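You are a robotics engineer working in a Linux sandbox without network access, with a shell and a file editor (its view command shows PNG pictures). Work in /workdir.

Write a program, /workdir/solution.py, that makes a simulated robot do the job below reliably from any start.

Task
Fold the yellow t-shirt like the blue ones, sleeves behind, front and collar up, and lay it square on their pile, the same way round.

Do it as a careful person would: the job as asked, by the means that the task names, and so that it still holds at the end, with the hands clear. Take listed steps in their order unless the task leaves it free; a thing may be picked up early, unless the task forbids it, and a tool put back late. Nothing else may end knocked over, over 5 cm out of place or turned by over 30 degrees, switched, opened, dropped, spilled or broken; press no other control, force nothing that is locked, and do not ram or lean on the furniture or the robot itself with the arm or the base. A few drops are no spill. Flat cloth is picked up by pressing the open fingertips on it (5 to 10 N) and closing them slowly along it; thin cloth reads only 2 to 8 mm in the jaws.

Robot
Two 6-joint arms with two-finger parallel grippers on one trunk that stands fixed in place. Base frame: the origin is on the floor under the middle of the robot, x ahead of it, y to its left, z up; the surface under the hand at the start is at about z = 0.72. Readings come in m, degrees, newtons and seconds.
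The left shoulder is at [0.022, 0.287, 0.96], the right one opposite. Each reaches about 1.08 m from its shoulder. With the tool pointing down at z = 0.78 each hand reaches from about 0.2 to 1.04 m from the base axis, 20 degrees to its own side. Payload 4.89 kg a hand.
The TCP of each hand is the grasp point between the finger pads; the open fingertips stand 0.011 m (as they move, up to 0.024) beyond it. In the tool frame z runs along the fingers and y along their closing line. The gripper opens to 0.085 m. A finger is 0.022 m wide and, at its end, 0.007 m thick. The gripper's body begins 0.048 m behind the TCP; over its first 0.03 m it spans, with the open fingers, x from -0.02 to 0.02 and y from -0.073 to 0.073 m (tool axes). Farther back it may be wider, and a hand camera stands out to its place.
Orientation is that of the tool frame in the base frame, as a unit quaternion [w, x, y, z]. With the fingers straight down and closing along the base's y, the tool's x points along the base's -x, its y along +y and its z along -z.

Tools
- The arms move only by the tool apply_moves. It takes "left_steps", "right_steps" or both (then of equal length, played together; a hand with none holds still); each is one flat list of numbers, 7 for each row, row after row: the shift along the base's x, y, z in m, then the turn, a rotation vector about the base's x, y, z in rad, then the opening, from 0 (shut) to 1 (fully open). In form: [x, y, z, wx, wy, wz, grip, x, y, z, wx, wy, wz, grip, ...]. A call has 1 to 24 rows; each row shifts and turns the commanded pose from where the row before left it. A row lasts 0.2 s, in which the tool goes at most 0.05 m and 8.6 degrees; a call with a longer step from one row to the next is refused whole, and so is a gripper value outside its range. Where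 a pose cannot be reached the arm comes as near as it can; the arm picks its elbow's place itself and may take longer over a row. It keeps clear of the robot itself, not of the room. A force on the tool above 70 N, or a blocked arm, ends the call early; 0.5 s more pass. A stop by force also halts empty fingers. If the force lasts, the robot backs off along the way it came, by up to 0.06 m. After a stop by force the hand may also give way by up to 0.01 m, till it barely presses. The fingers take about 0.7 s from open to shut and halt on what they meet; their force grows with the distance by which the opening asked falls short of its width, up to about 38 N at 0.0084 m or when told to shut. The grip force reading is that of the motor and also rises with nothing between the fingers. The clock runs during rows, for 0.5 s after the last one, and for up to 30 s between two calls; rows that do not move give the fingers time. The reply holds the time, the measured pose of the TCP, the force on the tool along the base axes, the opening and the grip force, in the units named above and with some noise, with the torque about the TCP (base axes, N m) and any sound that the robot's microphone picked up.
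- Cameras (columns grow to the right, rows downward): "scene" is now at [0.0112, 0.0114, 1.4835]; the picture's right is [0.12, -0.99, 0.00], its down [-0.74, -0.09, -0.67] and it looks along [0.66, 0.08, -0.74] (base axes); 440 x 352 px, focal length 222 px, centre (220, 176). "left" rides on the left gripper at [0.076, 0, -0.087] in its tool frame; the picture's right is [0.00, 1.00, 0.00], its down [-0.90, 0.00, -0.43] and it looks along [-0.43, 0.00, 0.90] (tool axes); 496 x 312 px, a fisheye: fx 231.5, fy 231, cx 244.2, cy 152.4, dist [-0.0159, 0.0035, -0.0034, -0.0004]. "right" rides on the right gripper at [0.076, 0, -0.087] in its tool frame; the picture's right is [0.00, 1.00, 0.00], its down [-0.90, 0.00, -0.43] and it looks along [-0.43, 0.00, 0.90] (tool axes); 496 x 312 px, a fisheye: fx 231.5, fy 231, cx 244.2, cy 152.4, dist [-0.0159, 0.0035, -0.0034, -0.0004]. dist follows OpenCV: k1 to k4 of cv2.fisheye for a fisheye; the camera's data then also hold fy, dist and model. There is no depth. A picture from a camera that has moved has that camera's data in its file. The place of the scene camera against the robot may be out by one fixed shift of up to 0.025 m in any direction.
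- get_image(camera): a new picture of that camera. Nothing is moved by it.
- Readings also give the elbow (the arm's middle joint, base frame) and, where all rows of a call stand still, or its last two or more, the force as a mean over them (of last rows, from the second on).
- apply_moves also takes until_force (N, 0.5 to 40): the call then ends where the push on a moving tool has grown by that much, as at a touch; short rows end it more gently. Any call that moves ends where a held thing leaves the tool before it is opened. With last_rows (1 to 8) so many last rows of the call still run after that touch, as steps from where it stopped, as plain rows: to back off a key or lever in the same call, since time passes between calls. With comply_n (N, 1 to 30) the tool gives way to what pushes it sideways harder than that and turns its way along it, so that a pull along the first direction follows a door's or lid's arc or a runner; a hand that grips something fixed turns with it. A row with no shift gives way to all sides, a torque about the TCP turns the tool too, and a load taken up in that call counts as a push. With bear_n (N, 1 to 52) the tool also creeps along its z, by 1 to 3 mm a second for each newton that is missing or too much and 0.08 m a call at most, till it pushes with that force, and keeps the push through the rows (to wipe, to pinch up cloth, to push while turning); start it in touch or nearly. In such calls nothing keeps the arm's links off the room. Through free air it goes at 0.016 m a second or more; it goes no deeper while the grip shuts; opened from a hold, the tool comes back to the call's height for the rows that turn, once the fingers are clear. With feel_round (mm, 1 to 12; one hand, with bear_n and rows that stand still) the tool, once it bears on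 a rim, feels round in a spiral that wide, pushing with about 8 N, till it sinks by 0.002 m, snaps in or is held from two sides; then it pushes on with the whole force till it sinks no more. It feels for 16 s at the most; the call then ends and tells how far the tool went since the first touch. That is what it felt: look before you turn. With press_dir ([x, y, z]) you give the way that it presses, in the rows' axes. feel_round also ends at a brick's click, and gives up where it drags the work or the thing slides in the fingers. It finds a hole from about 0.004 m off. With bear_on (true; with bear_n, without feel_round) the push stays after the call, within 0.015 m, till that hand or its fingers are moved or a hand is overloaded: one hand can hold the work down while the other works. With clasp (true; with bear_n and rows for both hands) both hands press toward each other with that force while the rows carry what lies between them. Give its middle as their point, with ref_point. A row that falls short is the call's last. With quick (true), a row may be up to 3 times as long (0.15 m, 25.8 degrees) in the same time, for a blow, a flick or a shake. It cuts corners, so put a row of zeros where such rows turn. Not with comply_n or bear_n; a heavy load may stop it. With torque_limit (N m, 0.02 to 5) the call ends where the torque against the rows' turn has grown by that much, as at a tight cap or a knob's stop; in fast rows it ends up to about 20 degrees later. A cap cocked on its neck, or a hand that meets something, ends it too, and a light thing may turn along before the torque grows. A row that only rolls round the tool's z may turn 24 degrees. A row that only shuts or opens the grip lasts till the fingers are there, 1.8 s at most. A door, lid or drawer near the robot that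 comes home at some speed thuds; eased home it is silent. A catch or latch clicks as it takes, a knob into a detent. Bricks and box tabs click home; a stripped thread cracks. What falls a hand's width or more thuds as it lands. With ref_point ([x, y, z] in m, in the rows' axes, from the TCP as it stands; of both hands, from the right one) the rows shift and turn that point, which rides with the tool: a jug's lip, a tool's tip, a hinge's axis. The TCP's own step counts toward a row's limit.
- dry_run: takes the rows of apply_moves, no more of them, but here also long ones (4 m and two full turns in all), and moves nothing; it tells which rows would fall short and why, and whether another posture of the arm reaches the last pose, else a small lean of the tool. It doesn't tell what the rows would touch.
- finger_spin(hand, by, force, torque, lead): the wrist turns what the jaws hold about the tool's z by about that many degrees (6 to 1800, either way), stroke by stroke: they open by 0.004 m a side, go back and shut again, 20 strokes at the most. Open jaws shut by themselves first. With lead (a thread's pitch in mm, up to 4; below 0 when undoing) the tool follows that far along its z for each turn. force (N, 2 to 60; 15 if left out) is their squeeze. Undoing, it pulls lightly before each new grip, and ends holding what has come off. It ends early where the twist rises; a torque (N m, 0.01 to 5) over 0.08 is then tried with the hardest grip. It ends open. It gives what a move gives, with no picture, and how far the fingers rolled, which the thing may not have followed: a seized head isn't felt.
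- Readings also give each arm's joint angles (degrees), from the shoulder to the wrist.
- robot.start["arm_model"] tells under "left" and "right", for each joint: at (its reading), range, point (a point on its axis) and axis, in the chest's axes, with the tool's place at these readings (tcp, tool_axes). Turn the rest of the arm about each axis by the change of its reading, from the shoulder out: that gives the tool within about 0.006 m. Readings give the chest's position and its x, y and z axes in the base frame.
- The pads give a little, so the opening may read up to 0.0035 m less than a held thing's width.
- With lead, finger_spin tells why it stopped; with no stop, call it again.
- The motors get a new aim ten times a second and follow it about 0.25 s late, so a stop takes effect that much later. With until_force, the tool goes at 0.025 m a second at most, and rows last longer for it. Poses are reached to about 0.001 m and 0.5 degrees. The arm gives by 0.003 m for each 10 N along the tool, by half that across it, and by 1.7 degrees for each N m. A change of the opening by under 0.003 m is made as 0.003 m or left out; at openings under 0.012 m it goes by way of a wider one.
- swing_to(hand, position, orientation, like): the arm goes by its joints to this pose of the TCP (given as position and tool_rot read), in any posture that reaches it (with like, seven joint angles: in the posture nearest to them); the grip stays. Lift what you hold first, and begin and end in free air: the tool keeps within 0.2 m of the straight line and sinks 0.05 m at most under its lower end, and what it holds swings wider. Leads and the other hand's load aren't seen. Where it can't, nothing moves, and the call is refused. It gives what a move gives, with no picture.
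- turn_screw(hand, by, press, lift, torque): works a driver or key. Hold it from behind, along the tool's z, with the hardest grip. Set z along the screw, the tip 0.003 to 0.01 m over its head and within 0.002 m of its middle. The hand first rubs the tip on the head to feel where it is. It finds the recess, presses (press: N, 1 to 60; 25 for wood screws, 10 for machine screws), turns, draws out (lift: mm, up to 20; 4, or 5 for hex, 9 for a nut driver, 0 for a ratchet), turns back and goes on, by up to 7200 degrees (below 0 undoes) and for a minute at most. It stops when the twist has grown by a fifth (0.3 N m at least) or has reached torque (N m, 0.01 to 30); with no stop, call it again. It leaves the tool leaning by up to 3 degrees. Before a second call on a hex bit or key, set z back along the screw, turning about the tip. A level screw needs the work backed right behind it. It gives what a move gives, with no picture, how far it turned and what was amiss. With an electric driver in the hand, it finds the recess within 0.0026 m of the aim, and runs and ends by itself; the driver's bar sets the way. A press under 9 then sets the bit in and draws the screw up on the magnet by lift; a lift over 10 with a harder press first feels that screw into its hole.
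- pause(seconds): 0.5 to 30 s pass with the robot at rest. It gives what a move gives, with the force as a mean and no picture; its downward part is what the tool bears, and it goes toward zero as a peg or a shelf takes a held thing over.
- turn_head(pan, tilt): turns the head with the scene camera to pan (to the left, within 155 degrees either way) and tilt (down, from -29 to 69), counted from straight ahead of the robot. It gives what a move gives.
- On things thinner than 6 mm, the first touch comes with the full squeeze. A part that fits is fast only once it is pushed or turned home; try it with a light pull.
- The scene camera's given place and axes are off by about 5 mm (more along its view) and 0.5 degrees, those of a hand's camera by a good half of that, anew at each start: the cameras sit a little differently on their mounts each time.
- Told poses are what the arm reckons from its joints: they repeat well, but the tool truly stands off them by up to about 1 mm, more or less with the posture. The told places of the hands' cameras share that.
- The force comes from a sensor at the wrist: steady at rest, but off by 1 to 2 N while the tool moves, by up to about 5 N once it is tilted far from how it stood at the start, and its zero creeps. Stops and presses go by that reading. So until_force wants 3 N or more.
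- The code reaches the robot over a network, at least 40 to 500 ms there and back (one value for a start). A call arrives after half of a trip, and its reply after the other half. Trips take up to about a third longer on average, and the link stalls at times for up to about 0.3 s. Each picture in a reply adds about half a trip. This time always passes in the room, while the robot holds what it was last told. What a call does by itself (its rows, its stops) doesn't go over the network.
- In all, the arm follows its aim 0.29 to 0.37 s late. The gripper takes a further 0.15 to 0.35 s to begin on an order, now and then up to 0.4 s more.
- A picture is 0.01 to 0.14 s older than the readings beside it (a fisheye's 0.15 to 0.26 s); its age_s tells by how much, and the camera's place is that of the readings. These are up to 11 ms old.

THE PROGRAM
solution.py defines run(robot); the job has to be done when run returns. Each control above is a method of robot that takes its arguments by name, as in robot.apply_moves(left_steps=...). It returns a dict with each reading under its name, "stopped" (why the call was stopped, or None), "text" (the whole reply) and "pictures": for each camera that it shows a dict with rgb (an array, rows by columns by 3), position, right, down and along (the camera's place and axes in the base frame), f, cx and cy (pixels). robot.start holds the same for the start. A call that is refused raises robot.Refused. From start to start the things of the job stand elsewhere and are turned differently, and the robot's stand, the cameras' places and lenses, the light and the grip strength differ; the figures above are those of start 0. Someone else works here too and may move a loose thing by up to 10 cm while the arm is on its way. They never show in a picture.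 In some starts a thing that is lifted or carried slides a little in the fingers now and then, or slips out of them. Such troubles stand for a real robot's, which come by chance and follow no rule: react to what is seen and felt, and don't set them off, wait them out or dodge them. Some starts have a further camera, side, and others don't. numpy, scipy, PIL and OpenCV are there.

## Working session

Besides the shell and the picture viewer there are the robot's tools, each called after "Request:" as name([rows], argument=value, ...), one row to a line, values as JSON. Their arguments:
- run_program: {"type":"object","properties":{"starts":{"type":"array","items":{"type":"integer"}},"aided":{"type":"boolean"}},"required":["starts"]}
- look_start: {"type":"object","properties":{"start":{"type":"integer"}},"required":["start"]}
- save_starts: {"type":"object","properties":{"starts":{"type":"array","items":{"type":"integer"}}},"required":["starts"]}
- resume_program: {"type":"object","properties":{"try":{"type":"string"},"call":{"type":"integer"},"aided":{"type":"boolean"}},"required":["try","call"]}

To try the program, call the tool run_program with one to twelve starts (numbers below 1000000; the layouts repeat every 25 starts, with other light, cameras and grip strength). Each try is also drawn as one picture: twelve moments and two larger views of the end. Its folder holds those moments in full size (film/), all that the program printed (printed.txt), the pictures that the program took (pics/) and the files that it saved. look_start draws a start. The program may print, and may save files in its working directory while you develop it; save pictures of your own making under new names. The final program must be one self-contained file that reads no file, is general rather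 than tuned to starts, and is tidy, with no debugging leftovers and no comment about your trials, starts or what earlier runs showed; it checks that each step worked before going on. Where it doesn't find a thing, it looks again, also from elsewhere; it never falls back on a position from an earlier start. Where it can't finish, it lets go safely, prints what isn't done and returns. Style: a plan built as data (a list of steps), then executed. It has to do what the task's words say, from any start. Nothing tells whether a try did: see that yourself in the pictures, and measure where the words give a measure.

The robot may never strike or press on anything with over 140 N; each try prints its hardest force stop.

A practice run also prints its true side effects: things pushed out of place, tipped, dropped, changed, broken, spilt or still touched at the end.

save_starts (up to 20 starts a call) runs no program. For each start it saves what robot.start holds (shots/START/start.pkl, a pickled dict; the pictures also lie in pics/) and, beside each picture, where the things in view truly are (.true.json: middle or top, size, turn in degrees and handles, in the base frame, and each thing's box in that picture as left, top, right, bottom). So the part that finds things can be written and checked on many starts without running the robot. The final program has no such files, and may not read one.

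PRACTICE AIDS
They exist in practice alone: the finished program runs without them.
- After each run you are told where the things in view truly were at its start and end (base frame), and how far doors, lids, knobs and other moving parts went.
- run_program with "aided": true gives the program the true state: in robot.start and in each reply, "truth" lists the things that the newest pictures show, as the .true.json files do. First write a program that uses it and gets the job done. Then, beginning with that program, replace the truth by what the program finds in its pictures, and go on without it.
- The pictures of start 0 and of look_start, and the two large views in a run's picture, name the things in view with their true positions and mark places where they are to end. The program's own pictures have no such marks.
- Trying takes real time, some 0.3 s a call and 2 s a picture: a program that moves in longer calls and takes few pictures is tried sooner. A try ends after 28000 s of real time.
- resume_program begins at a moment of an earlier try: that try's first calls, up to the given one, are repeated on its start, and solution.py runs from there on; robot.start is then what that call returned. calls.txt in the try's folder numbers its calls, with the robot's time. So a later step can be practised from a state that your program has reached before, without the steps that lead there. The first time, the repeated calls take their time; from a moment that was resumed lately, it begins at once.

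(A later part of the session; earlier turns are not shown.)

```bash
cd /workdir && cat src/a_core.py
```

```text
"""Fold the yellow t-shirt like the blue ones and lay it square on their pile.

The shirt is drawn out of its heap, laid flat face down, folded (sides, then hem), turned over,
lined up beside the pile and drawn onto it by a corner. Lengths are in metres, angles in radians.
"""
from contextlib import suppress
from dataclasses import dataclass, replace
from functools import lru_cache
from typing import Callable

import cv2
import numpy as np
from scipy import ndimage
from scipy.spatial.transform import Rotation

HANDS = ("left", "right")
SIDE = {"left": 1.0, "right": -1.0}
OTHER = {"left": "right", "right": "left"}
TABLE_Z = 0.72
FULL_OPEN = 0.085


class Setback(Exception):
    """A step did not have the effect that it was meant to have."""


# ---------------------------------------------------------------- plane geometry

def norm(v):
    return np.sqrt((np.asarray(v) ** 2).sum(-1))


def unit(v):
    return np.asarray(v, float) / np.maximum(norm(v), 1e-9)[..., None]


def dot(a, b):
    return (a * b).sum(-1)


def heading(angle):
    return np.stack([np.cos(angle), np.sin(angle)], -1)


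def bearing(v):
    return np.arctan2(v[..., 1], v[..., 0])


def left_of(v):
    return np.stack([-v[..., 1], v[..., 0]], -1)


def wrap(angle, period=2 * np.pi):
    return (angle + period / 2) % period - period / 2


def over(value, limit):
    return np.maximum(value - limit, 0)


def at(xy, height):
    """Points so high over the table."""
    xy = np.asarray(xy, float)
    return np.concatenate([xy, np.broadcast_to(TABLE_Z + np.asarray(height)[..., None], xy[..., :1].shape)], -1)


@dataclass
class Frame:
    """Places on a shirt: x runs to the left of `ahead`, which points to the collar, and y runs against it."""
    origin: np.ndarray
    ahead: np.ndarray

    def place(self, x, y):
        return self.origin + np.asarray(x)[..., None] * left_of(self.ahead) - np.asarray(y)[..., None] * self.ahead

    def local(self, xy):
        return dot(xy - self.origin, left_of(self.ahead)), dot(self.origin - xy, self.ahead)


@dataclass
class Box(Frame):
    """A folded shirt, with the origin in its middle."""
    width: float
    length: float
    height: float = 0.0

    def distance(self, xy):
        """How far points lie outside the box; negative inside."""
        x, y = self.local(xy)
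        a, b = np.abs(x) - self.width / 2, np.abs(y) - self.length / 2
        return np.hypot(over(a, 0), over(b, 0)) + np.minimum(np.maximum(a, b), 0)

    def tow_point(self, side):
        """A point of the fold, near one of its corners."""
        return self.place(side * (self.width / 2 - 0.04), self.length / 2)


# ---------------------------------------------------------------- kinematics

SHUT_TIPS = 0.0248
UPPER_ARM, FOREARM, WRIST_SIDE, WRIST_OUT, HAND_LENGTH = 0.425, 0.392, 0.134, 0.0997, 0.2422 + SHUT_TIPS
BASE = {hand: np.array([0.06, 0.42 * SIDE[hand], 0.96]) for hand in HANDS}
LONGEST, SHORTEST = UPPER_ARM + FOREARM - 0.022, 0.20
ROLL_RANGE = 2.8
POINTING_DOWN = Rotation.from_quat([0, 1, 0, 0])
UPRIGHT = np.zeros(2)
SPLAYS, ARM_GAP = (0.0, 0.12, 0.24, 0.36), 0.018
SPLAY_PAIRS = sorted(({"left": a, "right": b} for a in SPLAYS for b in SPLAYS), key=lambda pair: norm([*pair.values()]))
LEANS = np.radians(np.concatenate([np.arange(0, 60, 0.75), -np.arange(0.75, 30, 0.75)]))


@dataclass
class Pose:
    """`position` is where the fingertips meet when shut. At yaw 0 the hand's camera looks ahead;
    `tilt` is the level vector that the fingers lean towards."""
    position: np.ndarray
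    yaw: float
    tilt: np.ndarray
    opening: float

    def rotation(self):
        lean = Rotation.from_rotvec([self.tilt[1], -self.tilt[0], 0])
        return lean * Rotation.from_rotvec([0, 0, self.yaw]) * POINTING_DOWN

    def towards(self, other, share):
        return Pose(*(a + share * (b - a) for a, b in zip(vars(self).values(), vars(other).values())))


def finger_axis(tilt):
    angle = norm(tilt)[..., None]
    return np.concatenate([np.sin(angle) * unit(tilt), -np.cos(angle)], -1)


def tips_short(opening):
    """How far open fingertips stay behind the place where they meet; the fingers swing on an arc."""
    return 0.057 * (0.997 - np.sqrt(1 - (opening / 0.114 - 0.087) ** 2))


def radius(hand, xy):
    return norm(xy[..., :2] - BASE[hand][:2])


def outward(hand, xy):
    return unit(xy[..., :2] - BASE[hand][:2])


def arm_plane(hand, wrist):
    """The level axes along and across the plane in which the arm bends."""
    swing = SIDE[hand] * np.arcsin(np.minimum(WRIST_SIDE / radius(hand, wrist), 1.0))
    along = heading(bearing(outward(hand, wrist)) + swing)
    return at(along, -TABLE_Z), at(left_of(along), -TABLE_Z)


def strain(hand, position, tilt):
    """By how much the arm is too short or too long for these poses."""
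    axis = finger_axis(tilt)
    wrist = position - HAND_LENGTH * axis
    along, across = arm_plane(hand, wrist)
    end = wrist - WRIST_OUT * unit(np.cross(axis, across)) - BASE[hand]
    length = np.hypot(dot(end, along), end[..., 2])
    return over(length, LONGEST) + over(SHORTEST, length)


@lru_cache(None)
def lean_table(centimetres):
    radii = np.arange(0.16, 1.25, 0.01)
    points = at(BASE["left"][:2] + np.outer(radii, [1, 0]), centimetres / 100)
    fits = strain("left", points[:, None], np.outer(LEANS, [1, 0])) == 0
    return radii, np.where(fits.any(-1), LEANS[fits.argmax(-1)], 2.0)


def lean_needed(hand, xy, height=0.0):
    """The least lean of the fingers, away from the arm's base, that reaches these points; 2 if none does."""
    return np.interp(radius(hand, xy), *lean_table(round(height * 100)))


def effort(hand, xy, height=0.0):
    """How awkward it is for the hand to work at these points."""
    lean = np.abs(lean_needed(hand, xy, height))
    return lean + 20 * over(lean, 0.55 + height) + 20 * over(0.39, radius(hand, xy)) + 25 * over(0.39, radius(OTHER[hand], xy))


def pair_effort(spots, height=0.0):
    """How awkward it is for both hands to work at once; the farther out, the less their line may be askew."""
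    line, middle = spots["left"] - spots["right"], (spots["left"] + spots["right"]) / 2
    skew = np.abs(wrap(bearing(line) - bearing(outward("right", middle) - outward("left", middle))))
    reach = np.maximum(radius("left", middle), radius("right", middle)) + 0.15 * height
    limit = np.interp(reach, [0.72, 0.86, 1.0], [1.6, 1.0, 0.55]) + 3 * np.minimum(norm(line) - 0.135, 0.13)
    return sum(effort(hand, spots[hand], height) for hand in HANDS) + 0.1 * skew + 5 * over(skew, limit)


def mid_yaw(hand, xy):
    return bearing(outward(hand, xy)) + SIDE[hand] * 0.2


def easy_yaw(hand, xy, closing, turn=0.0):
    """The yaw that closes the fingers along a direction, with the camera away from the other arm
    and room in the wrist for a coming turn."""
    liked = mid_yaw(hand, xy) + SIDE[hand] * min(0.7, over(ROLL_RANGE - np.pi / 2, abs(turn) / 2)) - turn / 2
    return liked + wrap(bearing(closing) + np.pi / 2 - liked, np.pi)


def within_reach(hand, pose):
    """The nearest pose that the arm can take: leaning more, or rolled less."""
    tilts = pose.tilt + LEANS[:, None] * outward(hand, pose.position)
    middle = mid_yaw(hand, pose.position)
    return replace(pose, tilt=tilts[strain(hand, pose.position, tilts).argmin()],
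                   yaw=np.clip(pose.yaw, middle - ROLL_RANGE, middle + ROLL_RANGE))


def arm_links(hand, position, axis):
    """The arm up to the gripper as (end, end, radius) capsules, with the elbow up."""
    base, up = BASE[hand], np.array([0.0, 0.0, 1.0])
    wrist = position - HAND_LENGTH * axis
    along, across = arm_plane(hand, wrist)
    inward = -SIDE[hand] * across
    corner = wrist - WRIST_OUT * unit(np.cross(axis, across))
    forearm_end = corner - WRIST_SIDE * inward
    x, z = dot(forearm_end - base, along)[..., None], forearm_end[..., 2:] - base[2]
    span = np.hypot(x, z)
    rise = np.arctan2(z, x) + np.arccos(np.minimum(1, (UPPER_ARM ** 2 + span ** 2 - FOREARM ** 2) / (2 * UPPER_ARM * span)))
    elbow = base + UPPER_ARM * (np.cos(rise) * along + np.sin(rise) * up)
    return [(base - 0.17 * up, base, 0.08), (base, base + 0.15 * inward, 0.08),
            (base + 0.138 * inward, elbow + 0.138 * inward, 0.065), (elbow + 0.14 * inward, elbow, 0.08),
            (elbow, forearm_end, 0.055), (forearm_end, corner, 0.06), (corner, wrist, 0.06),
            (wrist - 0.02 * axis, position - 0.115 * axis, 0.055)]


def arm_outline(reading, hand):
    """The whole arm, with its gripper and camera, as capsules."""
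    w, x, y, z = reading[hand + "_tool_rot"]
    ex, ey, ez = Rotation.from_quat([x, y, z, w]).as_matrix().T
    tcp, gap = np.array(reading[hand + "_position"]), reading[hand + "_opening"] / 2 + 0.005
    return arm_links(hand, tcp + SHUT_TIPS * ez, ez) + [
        (tcp - 0.07 * ez - 0.045 * ey, tcp - 0.07 * ez + 0.045 * ey, 0.04),
        (tcp - 0.1 * ez, tcp - 0.095 * ez + 0.076 * ex, 0.03),
        *((tcp - 0.05 * ez + side * ey, tcp + 0.012 * ez + side * ey, 0.018) for side in (-gap, gap))]


def arm_gap(positions, tilts):
    """The air between the two arms; both arguments map the hands to arrays of poses."""
    beads, sizes = [], []
    for hand in HANDS:
        position, axis = positions[hand], finger_axis(tilts[hand])
        parts = arm_links(hand, position, axis)[2:] + [(position - 0.115 * axis, position - 0.075 * axis, 0.075)]
        counts = (7, 3, 7, 3, 3, 3, 2)
        beads.append(np.stack([a + share * (b - a) for (a, b, _), count in zip(parts, counts)
                               for share in np.linspace(0, 1, count)], -2).astype(np.float32))
        sizes = np.repeat([part[2] for part in parts], counts)
    return (norm(beads[0][..., None, :] - beads[1][..., None, :, :]) - sizes[:, None] - sizes).min((-1, -2))


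def gap_along(track):
    """The air between the arms for each pair of poses in these lists."""
    return arm_gap(*({hand: np.array([getattr(pose, field) for pose in track[hand]]) for hand in HANDS}
                     for field in ("position", "tilt")))


def splay_way(hand, spots):
    """The way to lean the fingers that takes the wrist away from the other arm."""
    across = left_of(unit(sum(outward(either, spots[hand] + (spots[OTHER[hand]] - spots[hand]) / 2) for either in HANDS)))
    return unit(unit(spots[OTHER[hand]] - spots[hand]) - SIDE[hand] * across)


def splay_needed(spots, height):
    """How far the hands must lean away from each other to work at these spots; 1 if they cannot."""
    splay = np.ones(spots["left"].shape[:-1])
    for trial in SPLAYS:
        undecided = splay == 1
        xy = {hand: spots[hand][undecided] for hand in HANDS}
        tilts = {}
        for hand in HANDS:
            tilt, out = trial * splay_way(hand, xy), outward(hand, xy[hand])
            lean = np.minimum(lean_needed(hand, xy[hand], height), 1.0)
            tilts[hand] = tilt + (over(lean, dot(tilt, out)) * (lean > 0))[..., None] * out
        splay[undecided] = np.where(arm_gap({hand: at(xy[hand], height) for hand in HANDS}, tilts) > ARM_GAP, trial, 1)
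    return splay


def splayed(hand, pose, splay, spots):
    return within_reach(hand, replace(pose, tilt=pose.tilt + splay * splay_way(hand, spots)))


def kept_apart(track):
    """These poses of both hands, leaning away from each other as much as the arms need."""
    spots = [{hand: pose.position[:2] for hand, pose in zip(track, poses)} for poses in zip(*track.values())]
    leaned = {(hand, splay): [splayed(hand, pose, splay, pair) for pose, pair in zip(track[hand], spots)]
              for hand in HANDS for splay in SPLAYS}
    return max(({hand: leaned[hand, splays[hand]] for hand in HANDS} for splays in SPLAY_PAIRS),
               key=lambda option: min(gap_along(option).min(), ARM_GAP))


# ---------------------------------------------------------------- motion

FREE_STEP = 0.085


class Arms:
    """Moves the two hands through waypoints and keeps the newest readings.

    A waypoint maps hands to the Pose fields that change; "step" in it sets the length of its rows."""

    def __init__(self, robot):
        self.robot, self.reading = robot, robot.start
        self.pose = {}
        for hand in HANDS:
            width = self.reading[hand + "_opening"]
            self.pose[hand] = self.measured(hand, 0.0 if width < 0.015 else min(width, FULL_OPEN))

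    def rotation(self, hand):
        w, x, y, z = self.reading[hand + "_tool_rot"]
        return Rotation.from_quat([x, y, z, w])

    def position(self, hand):
        return self.reading[hand + "_position"] + self.rotation(hand).apply([0, 0, SHUT_TIPS])

    def measured(self, hand, opening):
        axis = self.rotation(hand).apply([0, 0, 1])
        pose = Pose(self.position(hand), 0.0, unit(axis[:2]) * np.arccos(np.clip(-axis[2], -1, 1)), opening)
        yaw, middle = -(pose.rotation().inv() * self.rotation(hand)).as_rotvec()[2], mid_yaw(hand, pose.position)
        return replace(pose, yaw=middle + wrap(yaw - middle))

    def holds(self, hand):
        return self.pose[hand].opening == 0 and self.reading[hand + "_opening"] > 0.0008

    def track(self, waypoints, step):
        """The poses of both hands, row by row, and the last ones as they were asked for."""
        track, now = {hand: [] for hand in HANDS}, self.pose
        for point in waypoints:
            goal = {hand: replace(now[hand], **point.get(hand, {})) for hand in HANDS}
            count = 1
            for hand in HANDS:
                a, b = within_reach(hand, now[hand]), within_reach(hand, goal[hand])
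                turn = np.hypot(b.yaw - a.yaw, norm(b.tilt - a.tilt)) / (0.28 if step > 0.05 else 0.13)
                count = max(count, int(np.ceil(max(norm(b.position - a.position) / point.get("step", step), turn))))
            for hand in HANDS:
                track[hand] += [within_reach(hand, now[hand].towards(goal[hand], (i + 1) / count)) for i in range(count)]
            now = goal
        return track, now

    def move(self, *waypoints, step=0.045, **options):
        track, goal = self.track(waypoints, step)
        hands = [hand for hand in HANDS if any(hand in point for point in waypoints)]
        try:
            stopped = self.play({hand: track[hand] for hand in hands}, step > 0.05, options)
        except self.robot.Refused as refusal:
            stopped, options = str(refusal), {}
        lost = []
        for hand in hands:
            if norm(self.position(hand) - goal[hand].position) < 0.012:
                self.pose[hand] = replace(goal[hand], position=self.position(hand)) if stopped else goal[hand]
            else:
                self.pose[hand] = self.measured(hand, goal[hand].opening if "until_force" in options else
                                                min(self.reading[hand + "_opening"], FULL_OPEN))
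                lost.append(hand)
        if lost and not (stopped and "until_force" in options):
            raise Setback(f"the {lost[0]} hand did not get where it was sent")
        return stopped

    def play(self, track, quick, options):
        longest, widest = (0.14, 0.42) if quick else (0.049, 0.147)
        last = {hand: (np.array(self.reading[hand + "_position"]), self.rotation(hand)) for hand in track}
        rows = {hand: [] for hand in track}
        for poses in zip(*track.values()):
            steps = {}
            for hand, pose in zip(track, poses):
                tcp, rotation = pose.position - SHUT_TIPS * finger_axis(pose.tilt), pose.rotation()
                steps[hand] = (tcp - last[hand][0], (rotation * last[hand][1].inv()).as_rotvec(), pose.opening)
                last[hand] = (tcp, rotation)
            parts = max(int(max(norm(s) / longest, norm(t) / widest)) + 1 for s, t, _ in steps.values())
            for hand, (shift, turn, opening) in steps.items():
                rows[hand] += [[*shift / parts, *turn / parts, np.clip(opening / FULL_OPEN, 0, 1)]] * parts
        if quick:
            options = dict(options, quick=True)
        for first in range(0, len(next(iter(rows.values()))), 24):
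            steps = {hand + "_steps": [float(v) for row in rows[hand][first:first + 24] for v in row] for hand in rows}
            self.reading = self.robot.apply_moves(**steps, **options)
            if self.reading["stopped"]:
                break
        return self.reading["stopped"]

    def swing(self, now, goals):
        """Waypoints to these poses on arcs round the arms' bases."""
        def between(hand, share):
            a, b = now[hand].position, goals[hand].position
            angle = (1 - share) * bearing(outward(hand, a)) + share * bearing(outward(hand, b))
            pose = now[hand].towards(goals[hand], share)
            pose.position[:2] = BASE[hand][:2] + ((1 - share) * radius(hand, a) + share * radius(hand, b)) * heading(angle)
            return vars(pose)
        count = 1 + int(max(norm(outward(hand, now[hand].position) - outward(hand, pose.position))
                            for hand, pose in goals.items()) / 0.6)
        return [{hand: between(hand, (i + 1) / count) for hand in goals} for i in range(count)]

    def travel(self, goals, before=(), after=()):
        """Take the hands through the air to these poses, by a route on which the arms do not meet."""
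        now = self.track(before, FREE_STEP)[1]
        aside = {hand: resting_pose(hand, goals.get(hand, now[hand]).position) for hand in HANDS}
        routes = [[goals], *([{hand: goals[hand]} for hand in order if hand in goals] for order in (HANDS, HANDS[::-1])),
                  *([{hand: aside[hand]}, {**now, **goals}] for hand in goals), [aside, {**now, **goals}]]
        tried = []
        for route in routes:
            waypoints, poses = list(before), now
            for stage in route:
                waypoints += self.swing(poses, stage)
                poses = {**poses, **stage}
            gaps = gap_along(self.track(waypoints, FREE_STEP)[0])
            tried.append((gaps.min(), waypoints))
            if gaps.min() >= min(0.015, gaps[0], gaps[-1]) - 0.002:
                break
        self.move(*max(tried, key=lambda trial: trial[0])[1], *after, step=FREE_STEP)

    def part(self):
        """Take the open hands up and aside in turn, so that an arm which is shut in by the other gets free."""
        for hand in (*HANDS, HANDS[0]):
            if self.pose[hand].opening > 0:
                with suppress(Setback):
                    goal = resting_pose(hand, self.pose[OTHER[hand]].position)
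                    self.move(*self.swing(self.pose, {hand: goal}), step=FREE_STEP)


def resting_pose(hand, work):
    """A pose high up on the hand's own side of the place of work."""
    way = SIDE[hand] * np.clip(SIDE[hand] * bearing(outward(hand, work)) + max(0.7, 0.42 / radius(hand, work)), 0.0, 1.9)
    return Pose(at(BASE[hand][:2] + 0.48 * heading(way), 0.34), way, UPRIGHT, FULL_OPEN)


# ---------------------------------------------------------------- cameras

OWN_FINGERS = np.array([(25, 312), (60, 228), (108, 226), (130, 188), (165, 179), (176, 212), (160, 275),
                        (328, 275), (311, 212), (322, 179), (358, 188), (380, 226), (428, 228), (465, 312)])


def project(picture, points):
    """Pixel columns and rows of points given in the base frame."""
    d = points - np.asarray(picture["position"])
    x, y, z = (d @ np.asarray(picture[axis]) for axis in ("right", "down", "along"))
    if picture.get("model") == "fisheye":
        off = np.hypot(x, y) + 1e-9
        angle = np.arctan2(off, z)
        scale = angle * np.polyval([*picture["dist"][::-1], 1.0], np.minimum(angle, 1.4) ** 2) / off
    else:
        scale = 1 / np.maximum(z, 1e-3)
    return picture["cx"] + picture["f"] * x * scale, picture["cy"] + picture.get("fy", picture["f"]) * y * scale


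def rays(picture, u, v):
    """Unit directions in the base frame through these pixels."""
    x, y = (u - picture["cx"]) / picture["f"], (v - picture["cy"]) / picture.get("fy", picture["f"])
    z = np.ones_like(x)
    if picture.get("model") == "fisheye":
        off = np.hypot(x, y) + 1e-9
        z = off / np.tan(off / np.polyval([*picture["dist"][::-1], 1.0], off ** 2))
    return unit(np.stack([x, y, z], -1) @ np.array([picture["right"], picture["down"], picture["along"]]))


def unobstructed(picture, camera, reading):
    """The pixels that show the room rather than the robot or the lens's rim."""
    height, width = picture["rgb"].shape[:2]
    u, v = np.meshgrid(np.arange(1.5, width, 4), np.arange(1.5, height, 4))
    sight = rays(picture, u, v)
    parts = [part for hand in HANDS for part in arm_outline(reading, hand)[:5 if hand == camera else None]]
    parts += [(np.array([x, -0.55, 0.78]), np.array([x, 0.55, 0.78]), 0.05) for x in (0.02, 0.1, 0.17)]
    clear = np.ones(u.shape, bool)
    for a, b, size in parts:
        beads = a - picture["position"] + np.linspace(0, 1, 2 + int(2 * norm(b - a) / size))[:, None] * (b - a)
        clear &= (sight @ beads.T < np.sqrt(np.maximum(norm(beads) ** 2 - size ** 2, 1e-4))).all(-1)
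    if camera in HANDS:
        clear &= np.hypot(u - picture["cx"], v - picture["cy"]) < 242
    clear = cv2.resize(clear.astype(np.uint8), (width, height), interpolation=cv2.INTER_NEAREST)
    if camera in HANDS:
        cv2.fillPoly(clear, [OWN_FINGERS], 0)
    return cv2.erode(clear, np.ones((5, 5), np.uint8), borderValue=0)


@dataclass
class Grid:
    """A square map of the table's plane; its rows run against `ahead`, its columns to the right of it."""
    centre: np.ndarray
    half: float
    cell: float
    ahead: tuple = (1.0, 0.0)

    def __post_init__(self):
        self.size = int(round(2 * self.half / self.cell))
        self.axes = np.stack([-left_of(np.asarray(self.ahead)), -np.asarray(self.ahead)])
        self.xy = self.place(np.stack(np.meshgrid(np.arange(self.size), np.arange(self.size)), -1))

    def place(self, pixels):
        return self.centre[:2] + (pixels - (self.size - 1) / 2) * self.cell @ self.axes

    def pixel(self, xy):
        return (xy - self.centre[:2]) @ self.axes.T / self.cell + (self.size - 1) / 2

    def sample(self, image, xy):
        pixels = self.pixel(np.asarray(xy))
        return ndimage.map_coordinates(image, [pixels[..., 1].ravel(), pixels[..., 0].ravel()], output=float,
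                                       order=1, mode="nearest").reshape(pixels.shape[:-1])


class View:
    """A picture, and which part of it the robot leaves free."""

    def __init__(self, picture, camera, reading):
        self.picture, self.camera = picture, camera
        self.clear = unobstructed(picture, camera, reading)

    def flattened(self, grid, height):
        """The picture as seen from straight above, for things at this height: colours and validity."""
        u, v = (a.astype(np.float32) for a in project(self.picture, at(grid.xy, height)))
        return (cv2.remap(self.picture["rgb"], u, v, cv2.INTER_CUBIC).astype(np.float32),
                cv2.remap(self.clear, u, v, cv2.INTER_NEAREST) > 0)

    def sharpness(self, xy):
        """Pixels per metre of table, along the worse direction."""
        eye = np.asarray(self.picture["position"])
        height = eye[2] - TABLE_Z
        return self.picture["f"] * height / (norm(xy - eye[:2]) ** 2 + height ** 2)


def yellowness(rgb):
    r, g, b = np.moveaxis(rgb.astype(np.float32), -1, 0)
    return 2 * (np.minimum(r, g) - b) / (r + g + 20) * (g > 0.66 * r) * (g < 1.2 * r)


def blueness(rgb):
    r, _, b = np.moveaxis(rgb.astype(np.float32), -1, 0)
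    return 2 * (b - r) / (r + b + 20)


def largest_blob(mask):
    count, labels, stats, _ = cv2.connectedComponentsWithStats(mask.astype(np.uint8))
    return labels == 1 + stats[1:, cv2.CC_STAT_AREA].argmax() if count > 1 else np.zeros(mask.shape, bool)


def opened(mask, cells):
    disc = cv2.getStructuringElement(cv2.MORPH_ELLIPSE, (cells, cells))
    return cv2.morphologyEx(mask.astype(np.uint8), cv2.MORPH_OPEN, disc) > 0


def blurred(image, cells):
    return cv2.GaussianBlur(image.astype(np.float32), (0, 0), cells)


def dark_lines(rgb, inside):
    """Seams and creases on a map, as complex numbers: their strength, and twice the bearing of their normal."""
    shade = np.log(over(rgb[..., :2].sum(-1), 0) + 10)
    shade = blurred(shade * inside, 1.3) / (blurred(inside, 1.3) + 1e-4)
    uu, vv, uv = (cv2.Sobel(shade, cv2.CV_32F, du, dv) / 4 for du, dv in ((2, 0), (0, 2), (1, 1)))
    return (vv - uu + 2j * uv) * (uu + vv > 0) * ndimage.binary_erosion(inside)
```

```bash
cd /workdir && cat src/b_room.py src/c_sheet.py; cat dev/hooks.py; cat dev/ed.py; cat dev/mk.sh
```

```text
# ---------------------------------------------------------------- finding the table

@dataclass
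class Table:
    """A rectangle: `inward` points away from the robot; the limits are along it and along its left."""
    inward: np.ndarray
    near: float
    far: float
    right: float
    left: float

    def margin(self, xy):
        """How far points lie inside the table's edge."""
        a, b = dot(xy, self.inward), dot(xy, left_of(self.inward))
        return np.minimum(np.minimum(a - self.near, self.far - a), np.minimum(b - self.right, self.left - b))

    def headroom(self, xy):
        """How high a hand may go; over the back of the table it stays low, to keep the wrist under any wall shelf."""
        return np.interp(dot(xy, self.inward) - self.near, [0.37, 0.41], [0.7, 0.38])


def extra_blue(rgb, valid):
    """Blueness over that of the grey surroundings, which takes out the camera's colour cast."""
    blue = blueness(rgb)
    return (blue - np.median(blue[valid])) * valid if valid.any() else np.zeros_like(blue)


def find_yellow(views):
    """Where the largest yellow thing lies, roughly; None if there is none."""
    grid = Grid(np.array([0.55, 0.0]), 1.1, 0.008)
    votes, seen = np.zeros((2, grid.size, grid.size))
    for view in views:
        rgb, valid = view.flattened(grid, 0.02)
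        votes += valid & (yellowness(rgb) > 0.4)
        seen += valid
    blob = largest_blob(opened((votes >= 0.6 * np.maximum(seen, 1)) & (norm(grid.xy) < 1.25), 3))
    return grid.xy[blob].mean(0) if blob.sum() * grid.cell ** 2 > 0.004 else None


def find_table(views, inside):
    """The table's edges are the straight lines round a point on it that all views put in the same place."""
    grid = Grid(inside, 1.2, 0.005)
    slopes = []
    for view in views:
        rgb, valid = view.flattened(grid, 0.0)
        things = opened((yellowness(rgb) > 0.4) | (extra_blue(rgb, valid & (norm(grid.xy - inside) < 0.4)) > 0.12), 3)
        things |= valid & (blueness(rgb) > np.median(blueness(rgb)[valid]) + 0.2) if valid.any() else False
        valid = ndimage.binary_erosion(valid, iterations=4) & ~ndimage.binary_dilation(things, iterations=8)
        shade = np.log(cv2.GaussianBlur(rgb, (0, 0), 1.2) + 10)
        shade = shade + 3 * (shade - shade.mean(-1, keepdims=True))
        gradient = np.stack([cv2.Sobel(shade, cv2.CV_32F, 1, 0), cv2.Sobel(shade, cv2.CV_32F, 0, 1)], -1)
        gradient = gradient @ grid.axes.astype(np.float32)
        gradient /= np.sqrt((gradient ** 2).sum((2, 3), keepdims=True)) + 0.25
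        slopes.append((gradient[..., 0] * valid[..., None], gradient[..., 1] * valid[..., None], valid.astype(np.float32)))

    def evidence(normal, offsets, spread):
        xy = inside + offsets[:, None, None] * normal + spread[:, None] * left_of(normal)
        u, v = np.moveaxis(grid.pixel(xy).astype(np.float32), -1, 0)
        total, weight = np.zeros(len(offsets)), np.full(len(offsets), 0.3 * len(spread))
        for layers in slopes:
            gx, gy, valid = (cv2.remap(layer, u, v, cv2.INTER_LINEAR) for layer in layers)
            count = valid.sum(1)
            total += np.sqrt(count * norm((gx * normal[0] + gy * normal[1]).sum(1)))
            weight += count
        return (total / weight) ** 2

    def first_line(normal, spread):
        offsets = np.arange(0.2, 1.1, 0.005)
        strength = evidence(normal, offsets, spread)
        peaks = (strength == ndimage.maximum_filter1d(strength, 7)) & (strength > max(0.1, 0.55 * strength.max()))
        return offsets[peaks.argmax()] if peaks.any() else None

    offsets, spread = np.arange(0.05, 0.45, 0.005), np.arange(-0.6, 0.6, 0.01)
    angles = bearing(inside) + np.radians(np.arange(-50, 50, 0.7))
    strength = np.array([evidence(-heading(angle), offsets, spread) for angle in angles])
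    i, j = np.unravel_index(strength.argmax(), strength.shape)
    if strength[i, j] < 0.1:
        return None
    inward, near = heading(angles[i]), offsets[j]
    depth = np.arange(0.02 - near, 0.6 - near, 0.01)
    far = first_line(inward, spread)
    left, right = first_line(left_of(inward), -depth), first_line(-left_of(inward), depth)
    a, b = inside @ inward, inside @ left_of(inward)
    return Table(inward, a - near, a + (far or 0.6 - near), b - (right or 0.55), b + (left or 0.55))


# ---------------------------------------------------------------- finding the pile

# What a folded shirt has beyond the straight edges of its top: its rounded sides and the points of its collar.
ROUNDING, COLLAR_OVERHANG = 0.008, 0.013


def find_blue(views, table):
    """Where the largest blue thing on the table lies, roughly; None if there is none."""
    grid = Grid(np.array([0.55, 0.0]), 1.2, 0.008)
    on_table = table.margin(grid.xy) > 0.02
    votes, seen = np.zeros((2, grid.size, grid.size))
    for view in views:
        rgb, valid = view.flattened(grid, 0.03)
        votes += extra_blue(rgb, valid & on_table) > 0.15
        seen += valid
    blob = largest_blob(opened(votes >= 0.6 * np.maximum(seen, 1), 5))
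    return grid.xy[blob].mean(0) if blob.sum() * grid.cell ** 2 > 0.008 else None


def fit_box(grid, mask, ahead):
    """The rectangle along the straight parts of a blob's four edges, facing about `ahead`."""
    points = grid.xy[mask]
    angle = np.radians(cv2.minAreaRect((points * 1000).astype(np.float32))[2])
    frame = Frame(points.mean(0), heading(bearing(ahead) + wrap(angle - bearing(ahead), np.pi / 2)))
    stations, steps = np.linspace(-0.065, 0.065, 14), np.arange(0, 0.3, 0.001)

    def edge(way):
        probes = frame.origin + stations[:, None, None] * left_of(way) + steps[:, None] * way
        return grid.sample(mask, probes).sum(1) * 0.001

    def slant(reach):
        return np.median((reach[7:] - reach[:7]) / (stations[7] - stations[0]))

    def edges():
        return [edge(heading(bearing(frame.ahead) + quarter * np.pi / 2)) for quarter in range(4)]

    frame.ahead = heading(bearing(frame.ahead) - np.mean([slant(reach) for reach in edges()]))
    top, left, bottom, right = (np.median(reach) for reach in edges())
    return Box(frame.place((left - right) / 2, (bottom - top) / 2), frame.ahead, left + right, top + bottom)


def pile_height(views, centre):
    """The height at which two views of the pile's top agree best."""
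    grid = Grid(centre, 0.17, 0.002)

    def agreement(height):
        (a, seen_a), (b, seen_b) = (view.flattened(grid, height) for view in views)
        a, b = (blurred(np.log(over(rgb[..., 0], 0) + 10), 1) for rgb in (a, b))
        both = ndimage.binary_erosion(seen_a & seen_b, iterations=8)
        a, b = (np.tanh(30 * (shade - blurred(shade, 3)))[both] for shade in (a, b))
        return a @ b / np.sqrt((a @ a) * (b @ b) + 1e-9)

    return max(np.arange(0.015, 0.1, 0.003), key=agreement)


def measure_pile(view, centre, height, table):
    """The top shirt of the pile, whose collar is its end with the most dark lines; None unless it is all in view."""
    grid = Grid(centre, 0.26, 0.002)
    (rgb, valid), (foot, _) = view.flattened(grid, height), view.flattened(grid, 0.3 * height)
    bare = valid & (table.margin(grid.xy) > 0.02) & (norm(grid.xy - centre) > 0.16) & (yellowness(rgb) < 0.3)
    if bare.sum() < 500:
        return None
    blue, low_blue = (blurred(blueness(colours * 150 / np.median(rgb[bare], 0)), 1) for colours in (rgb, foot))
    level = max(0.5 * np.percentile(blue[norm(grid.xy - centre) < 0.1], 75), 0.08)
    mask = ndimage.binary_fill_holes(largest_blob(opened((blue > level) & (low_blue > level) & valid, 5)))
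    if mask.sum() * grid.cell ** 2 < 0.02 or not valid[ndimage.binary_dilation(mask, iterations=2)].all():
        return None
    box = fit_box(grid, mask, table.inward)
    box = box if box.length > box.width else fit_box(grid, mask, left_of(box.ahead))
    x, y = np.meshgrid(np.linspace(-0.05, 0.05, 30), np.linspace(0.03, 0.085, 20))
    lines = np.abs(dark_lines(rgb, mask))
    ends = [grid.sample(lines, box.place(x, sign * y)).mean() for sign in (-1, 1)]
    ahead = box.ahead * np.sign(ends[0] - ends[1])
    return Box(box.origin + COLLAR_OVERHANG / 2 * ahead, ahead, box.width + ROUNDING,
               box.length + COLLAR_OVERHANG + ROUNDING / 4, height)


# ---------------------------------------------------------------- the shirt as seen from above

class Sheet:
    """A map of the yellow shirt, put together from several views."""

    def __init__(self, views, centre, table, height=0.004):
        self.grid = grid = Grid(np.asarray(centre, float), 0.44, 0.002)
        margin = table.margin(grid.xy)
        self.rgb, self.lines, total = 0, 0, np.zeros(margin.shape)
        for view in views:
            rgb, valid = view.flattened(grid, height)
            yellow = yellowness(rgb)
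            bare = valid & (margin > 0.02) & (yellow < 0.3)
            if bare.sum() > 500:
                fade = np.minimum(cv2.distanceTransform(valid.astype(np.uint8), cv2.DIST_L2, 3) / 8, 1)
                weight = fade ** 4 * (view.sharpness(grid.xy) / 400) ** 10
                rgb *= 150 / np.median(rgb[bare][::7], 0)
                self.rgb += weight[..., None] * rgb
                self.lines += weight * dark_lines(rgb, ndimage.binary_erosion(valid & (yellowness(rgb) > 0.4)))
                total += weight
        if not total.any():
            raise Setback("the table is not in sight")
        self.rgb, self.lines = self.rgb / (total[..., None] + 1e-30), self.lines / (total + 1e-30)
        yellow = (blurred(yellowness(self.rgb), 0.8) > 0.42) & (margin > -0.04)
        self.mask = ndimage.binary_fill_holes(largest_blob(opened(yellow, 3)))
        self.points = grid.xy[self.mask]
        self.area = len(self.points) * grid.cell ** 2
        if self.area < 0.004:
            raise Setback("the yellow shirt is not in sight")
        self.centre = self.points.mean(0)
        contour = max(cv2.findContours(self.mask.astype(np.uint8), cv2.RETR_EXTERNAL, cv2.CHAIN_APPROX_NONE)[0], key=len)
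        self.outline = grid.place(contour[:, 0].astype(float))
        unknown = ndimage.binary_dilation(total == 0, iterations=3, border_value=1)
        self.hidden = self.outline[grid.sample(unknown, self.outline) > 0]

    def inward(self, tip):
        """The direction from a point of the outline into the cloth."""
        return unit(self.points[norm(self.points - tip) < 0.04].mean(0) - tip)

    def extent(self, start, way, breadth=0.006):
        """How far the shirt reaches from a point along a direction."""
        offsets = self.points - start
        return np.max((offsets @ way)[np.abs(offsets @ left_of(way)) < breadth], initial=0.0)

    def creases(self, xy):
        """The share of these points that lie on a crease."""
        return (self.grid.sample(np.abs(self.lines), xy) > 0.014).mean()


# ---------------------------------------------------------------- recognising parts of the shirt

LENGTH, HALF_WIDTH, SHOULDER = 0.43, 0.159, (0.125, 0.041)
SLEEVE = np.array([(0.137, 0.045), (0.248, 0.108), (0.203, 0.188), (0.162, 0.176)])
CUFF, SIDE_END = (0.236, 0.13), (HALF_WIDTH, 0.395)
FRONT_NECK = np.array([(0, 0.074), (0.02, 0.07), (0.037, 0.058), (0.05, 0.038), (0.057, 0.016)])
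WAIST = 0.31
NECK, HEM = np.array([0.0, 0.03]), np.array([0.0, LENGTH])


class Stroke:
    """A line of the shirt's pattern: a "seam", an "edge" with the cloth on its right, or a "rim", which is either."""

    def __init__(self, kind, weight, corners, side=1):
        corners = (np.array(corners) * [side, 1])[::side]
        run = np.concatenate([[0], np.cumsum(norm(np.diff(corners, axis=0)))])
        stations = np.linspace(0, run[-1], min(int(run[-1] / 0.009), 16) + 2)
        points = np.stack([np.interp(stations, run, values) for values in corners.T], -1)
        self.kind, self.weight = kind, weight
        self.points, self.normals = (points[1:] + points[:-1]) / 2, unit(np.diff(points, axis=0)) @ [[0, -1], [1, 0]]


def both_sides(name, kind, weight, corners):
    return {(name, side): Stroke(kind, weight, corners, side) for side in (1, -1)}


def across(kind, weight, corners):
    return Stroke(kind, weight, [*((-x, y) for x, y in corners[:0:-1]), *corners])


COLLAR = {"collar": across("rim", 0.15, [(0, 0.012), (0.025, 0.009), (0.046, 0.001)]),
          "back neck": across("seam", 0.2, [(0, 0.025), (0.025, 0.021), (0.042, 0.013)]),
          "front neck": across("seam", 0.2, FRONT_NECK)}
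YOKE = {**COLLAR,
        **both_sides("shoulder", "rim", 0.175, [(0.056, 0.006), (0.137, 0.045)]),
        **both_sides("armhole", "seam", 0.15, [(0.134, 0.052), (0.128, 0.08), (0.130, 0.11), (0.14, 0.145)])}
NECKLINE = {**COLLAR, **both_sides("shoulder", "rim", 0.125, [(0.054, 0.004), (0.08, 0.017)])}
FOLDED_NECKLINE = {**NECKLINE, **{("front neck", depth): across("seam", 0.05, FRONT_NECK * [1, depth]) for depth in (0.76, 0.88)}}
TAIL = {"hem": across("edge", 0.25, [(0, LENGTH), (-0.15, LENGTH)]),
        "stitch": across("seam", 0.3, [(0, LENGTH - 0.015), (0.15, LENGTH - 0.015)]),
        **both_sides("flank", "edge", 0.225, [(HALF_WIDTH, LENGTH - 0.15), (HALF_WIDTH, LENGTH - 0.01)])}


@dataclass
class Match(Frame):
    """Where a pattern fits, how well, and how well each of its strokes does."""
    score: float
    strokes: dict


class Tracer:
    """Finds patterns among the edges and seams of a sheet."""
    TURNS, PAD = 24, 112

    def __init__(self, sheet):
        rows, columns = np.nonzero(sheet.mask)
        window = np.s_[max(rows.min() - 8, 0):rows.max() + 8, max(columns.min() - 8, 0):columns.max() + 8]
        self.grid, self.corner = sheet.grid, np.array([window[1].start, window[0].start]) - self.PAD
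        soft, lines = blurred(sheet.mask[window], 2.0), sheet.lines[window].astype(np.complex64)
        slope = (cv2.Sobel(soft, cv2.CV_32F, 0, 1) + 1j * cv2.Sobel(soft, cv2.CV_32F, 1, 0)) / 1.55
        strength = np.abs(lines) + 1e-9
        edges, seams = [], []
        for turn in np.exp(-2j * np.pi * np.arange(self.TURNS) / self.TURNS).astype(np.complex64):
            edges.append(np.abs(slope) * over((slope * turn).real / (np.abs(slope) + 1e-9), 0) ** 8)
            along = (lines * turn * turn).real / strength
            seams.append(1.6 * blurred(np.minimum(strength / 0.011, 1) * along * along * along, 1.2))
        self.maps = {kind: np.pad(np.minimum(layers, 1), ((0, 0), (self.PAD,) * 2, (self.PAD,) * 2))
                     for kind, layers in (("edge", edges), ("seam", seams), ("rim", np.maximum(edges, seams)))}

    def layout(self, stroke, pivot, angle):
        """The layer of the maps and the offset in cells for each point of a stroke, turned about a pivot."""
        frame = Frame(np.zeros(2), heading(angle))
        layers = np.round(bearing(frame.place(*stroke.normals.T)) / (2 * np.pi) * self.TURNS).astype(int) % self.TURNS
        return layers, frame.place(*(stroke.points - pivot).T) @ self.grid.axes.T / self.grid.cell

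    def find(self, pattern, pivot, ahead=None, slack=0.35):
        """The best fit of a pattern, whose strokes may each give a little; with `ahead`, only of about that bearing."""
        angles = np.radians(np.arange(0, 360, 5)) if ahead is None else bearing(ahead) + np.arange(-slack, slack, 0.06)
        coarse = {kind: np.ascontiguousarray(maps[:, ::2, ::2]) for kind, maps in self.maps.items()}
        pad = self.PAD // 2
        height, width = np.array(coarse["edge"].shape[1:]) - 2 * pad
        fits = []
        for angle in angles:
            scores = {}
            for name, stroke in pattern.items():
                layers, offsets = self.layout(stroke, pivot, angle)
                total = np.zeros((height, width), np.float32)
                for layer, (u, v) in zip(layers, np.round(offsets / 2).astype(int) + pad):
                    total += coarse[stroke.kind][layer, v:v + height, u:u + width]
                scores[name] = total / len(layers)
            rigid = sum(stroke.weight * scores[name] for name, stroke in pattern.items())
            scores = {name: cv2.dilate(score, None) for name, score in scores.items()}
            supple = sum(stroke.weight * scores[name] for name, stroke in pattern.items())
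            v, u = np.unravel_index((supple + 0.5 * rigid).argmax(), rigid.shape)
            fits.append((supple[v, u] + 0.5 * rigid[v, u], supple[v, u], angle, np.array([u, v]),
                         {name: score[v, u] for name, score in scores.items()}))
        _, score, angle, cell, strokes = max(fits, key=lambda fit: fit[0])
        spot = Frame(self.grid.place(2.0 * (cell + pad) + self.corner), heading(angle))
        return Match(spot.place(*-pivot), spot.ahead, score, strokes)



# ======== development hooks
import pickle, time, traceback, builtins
np.set_printoptions(precision=3, suppress=True, linewidth=200)
def log(*a):
    with open('log.txt','a') as f: builtins.print(*a,file=f)
def print(*a): log('PRINT',*a); builtins.print(*a)
class Spy:
    def __init__(s,robot):
        s._r=robot; s.start=robot.start; s.Refused=robot.Refused; s.truth={}; s.n=0; s.t=robot.start.get('t',0); s.keep(robot.start); s.t0=time.time()
    def keep(s,rep):
        for t in rep.get('truth') or []:
            s.truth[t['name'] if 'size' not in t else 'pile%.2f'%t['centre'][2]]=t
    def __getattr__(s,name):
        f=getattr(s._r,name)
        def call(**kw):
            if s.t-s.start.get('t',0)>globals().get('LIMIT',1e9): raise TimeoutError
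            try: rep=f(**kw)
            except s.Refused as e: log('REFUSED',str(e)[:300]); raise
            s.n+=1; s.keep(rep); s.t=rep.get('t',s.t)
            who='/'.join(x.name for x in traceback.extract_stack()[-9:-1] if x.name not in('play','move','run','call','<module>','press','wrapped'))[-44:]
            if name=='get_image': log(' ',s.n,'pic',kw['camera'])
            else: log(' ',s.n,f"{s.t:.1f}",who,*[f"{h[0]}{np.array(rep[h+'_position'])} F{np.array(rep[h+'_force'])} o{rep[h+'_opening']*1000:.1f}" for h in HANDS if h+'_steps' in kw],(rep.get('stopped') or '')[:90],*[l[:170] for l in rep['text'].split('\n') if l and not l.startswith(('t:','left_','right_','chest','head','stopped')) and 'joints allow' not in l])
            return rep
        return call
    def shirt(s): return s.truth.get('yellow t-shirt')
SAVED=[0]; SPY=[None]
def save(cell,tag,views,**extra):
    SAVED[0]+=1; r=cell.robot
    log('SAVE',SAVED[0],tag,'call',r.n,{k:(np.round(v,3).tolist()) for k,v in (r.shirt() or {}).items() if k in('own_corners','lies_open','neck','top_z')})
    pickle.dump(dict(tag=tag,views=[(v.picture,v.camera,np.packbits(v.clear)) for v in views],truth=dict(r.truth),table=cell.table and vars(cell.table),pile=cell.pile and vars(cell.pile),reading={k:v for k,v in cell.arms.reading.items() if k not in('pictures','text')},n=r.n,state=dict(shirt=cell.shirt and {k:np.asarray(x).tolist() for k,x in vars(cell.shirt).items()},packet=cell.packet and {k:np.asarray(x).tolist() for k,x in vars(cell.packet).items()},hand=cell.hand,lead_side=cell.lead_side and int(cell.lead_side)),**extra),open(f'v{SAVED[0]:02d}_{tag}.pkl','wb'))
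def show(v):
    if isinstance(v,np.ndarray): return np.array2string(v) if v.size<9 else '..'
    if isinstance(v,(float,np.floating)): return f'{v:.3f}'
    if isinstance(v,Match): return f'M({show(v.origin)},{np.degrees(bearing(v.ahead)):.0f},s{v.score:.2f} '+' '.join(f'{(k if isinstance(k,str) else k[0])[:5]}{x:.2f}' for k,x in v.strokes.items())+')'
    if isinstance(v,Box): return f'B({show(v.origin)},{np.degrees(bearing(v.ahead)):.1f},{v.width:.3f}x{v.length:.3f},h{v.height:.3f})'
    if isinstance(v,Frame): return f'F({show(v.origin)},{np.degrees(bearing(v.ahead)):.1f})'
    if isinstance(v,(Lay,Grip,Table,Throw)): return type(v).__name__+'('+' '.join(f'{k}={show(x)}' for k,x in vars(v).items())+')'
    if isinstance(v,dict): return '{'+' '.join(f'{k}:{show(x)}' for k,x in v.items())+'}'
    if isinstance(v,(list,tuple)): return '['+' '.join(map(show,v))+']'
    return str(v) if isinstance(v,(str,int,bool,np.bool_,type(None))) else '_'
def watch(owner,name,args=True,result=True):
    f=owner[name] if isinstance(owner,dict) else getattr(owner,name)
    def wrapped(*a,**k):
        if args: log(f'> [{SPY[0].n} {SPY[0].t:.0f}s]',name,*[x for x in map(show,a) if x!='_'],show(k) if k else '')
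        out=f(*a,**k)
        if result: log('<',name,show(out))
        return out
    if isinstance(owner,dict): owner[name]=wrapped
    else: setattr(owner,name,wrapped)
    return wrapped
_sheet=Sheet.__init__
def _init(self,views,centre,table,height=0.004):
    self.views,self.level=list(views),height; _sheet(self,views,centre,table,height)
Sheet.__init__=_init
_see=Cell.see
def wrapped(self,*a,**k):
    out=_see(self,*a,**k); st=[x.name for x in traceback.extract_stack()[:-1] if x.name not in('wrapped','see_packet','see_in_place','lay_out')]
    save(self,st[-1],out.views,centre=out.grid.centre,level=out.level); log('  area %.3f hidden %d'%(out.area,len(out.hidden))); return out
Cell.see=wrapped
_packet=Job.see_packet
def wrapped(self,*a,**k): _packet(self,*a,**k); log('  PACKET',show(self.packet))
Job.see_packet=wrapped
_mp=measure_pile
def measure_pile(view,centre,height,table):
    out=_mp(view,centre,height,table); log('PILE',show(out),[(k,np.round(t['centre'],3).tolist(),round(t['yaw']+90,1)) for k,t in SPY[0].truth.items() if k.startswith('pile')]); return out
_ph=pile_height
def pile_height(views,centre):
    SAVED[0]+=0; pickle.dump(dict(views=[(v.picture,v.camera,np.packbits(v.clear)) for v in views],truth=dict(SPY[0].truth),table=None,centre=centre),open(f'pile{SPY[0].n}.pkl','wb')); return _ph(views,centre)
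def _setback(self,*a):
    Exception.__init__(self,*a); log('SETBACK',a,[f'{x.name}:{x.lineno}' for x in traceback.extract_stack()[-6:-1]])
Setback.__init__=_setback
for _n in WATCHED if 'WATCHED' in globals() else 'lay_by_end lay_by_far_tips trail pinch draw_off_pile fold_over slide hoist'.split(): watch(Job,_n,result=False)
_cs=Aim.corrected
def wrapped(*a): out=_cs(*a); log('AIM',out); return out
Aim.corrected=wrapped
watch(globals(),'plan_retreat',args=False)
for _n in ['pull_taut']: watch(Job,_n,args=False)
for _n in 'flat_shirt shoulders_free faults find_table plan_approach'.split(): watch(globals(),_n,args=False)
watch(Tracer,'find',args=False)
for _s in PLAN: _s.action_name=_s.action.__name__; _s.action=watch({_s.action.__name__:_s.action},_s.action.__name__,result=False)
_run=run
def run(robot):
    SPY[0]=spy=Spy(robot)
    try: (globals().get('experiment') or _run)(spy)
    except TimeoutError: print('time limit')
    except Exception: log(traceback.format_exc()); builtins.print(traceback.format_exc()[-900:])
    log('END',spy.n,spy.t); builtins.print('t',round(spy.t),'calls',spy.n)
A,B,C,D,E,F,Z=['/workdir/src/'+n for n in ('a_core.py','b_room.py','c_sheet.py','d_skills.py','e_plans.py','f_job.py','z_run.py')]
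def sub(f,a,b,n=1):
    s=open(f).read(); assert s.count(a)>=1,(f,a); open(f,'w').write(s.replace(a,b) if n==0 else s.replace(a,b,n))
def between(f,a,b,new):
    s=open(f).read(); i=s.index(a); j=s.index(b,i+1); open(f,'w').write(s[:i]+new+s[j:])
#!/bin/bash
cd /workdir; cat src/[a-z]_*.py dev/hooks.py "$@" > solution.py; python3 -m py_compile solution.py
```

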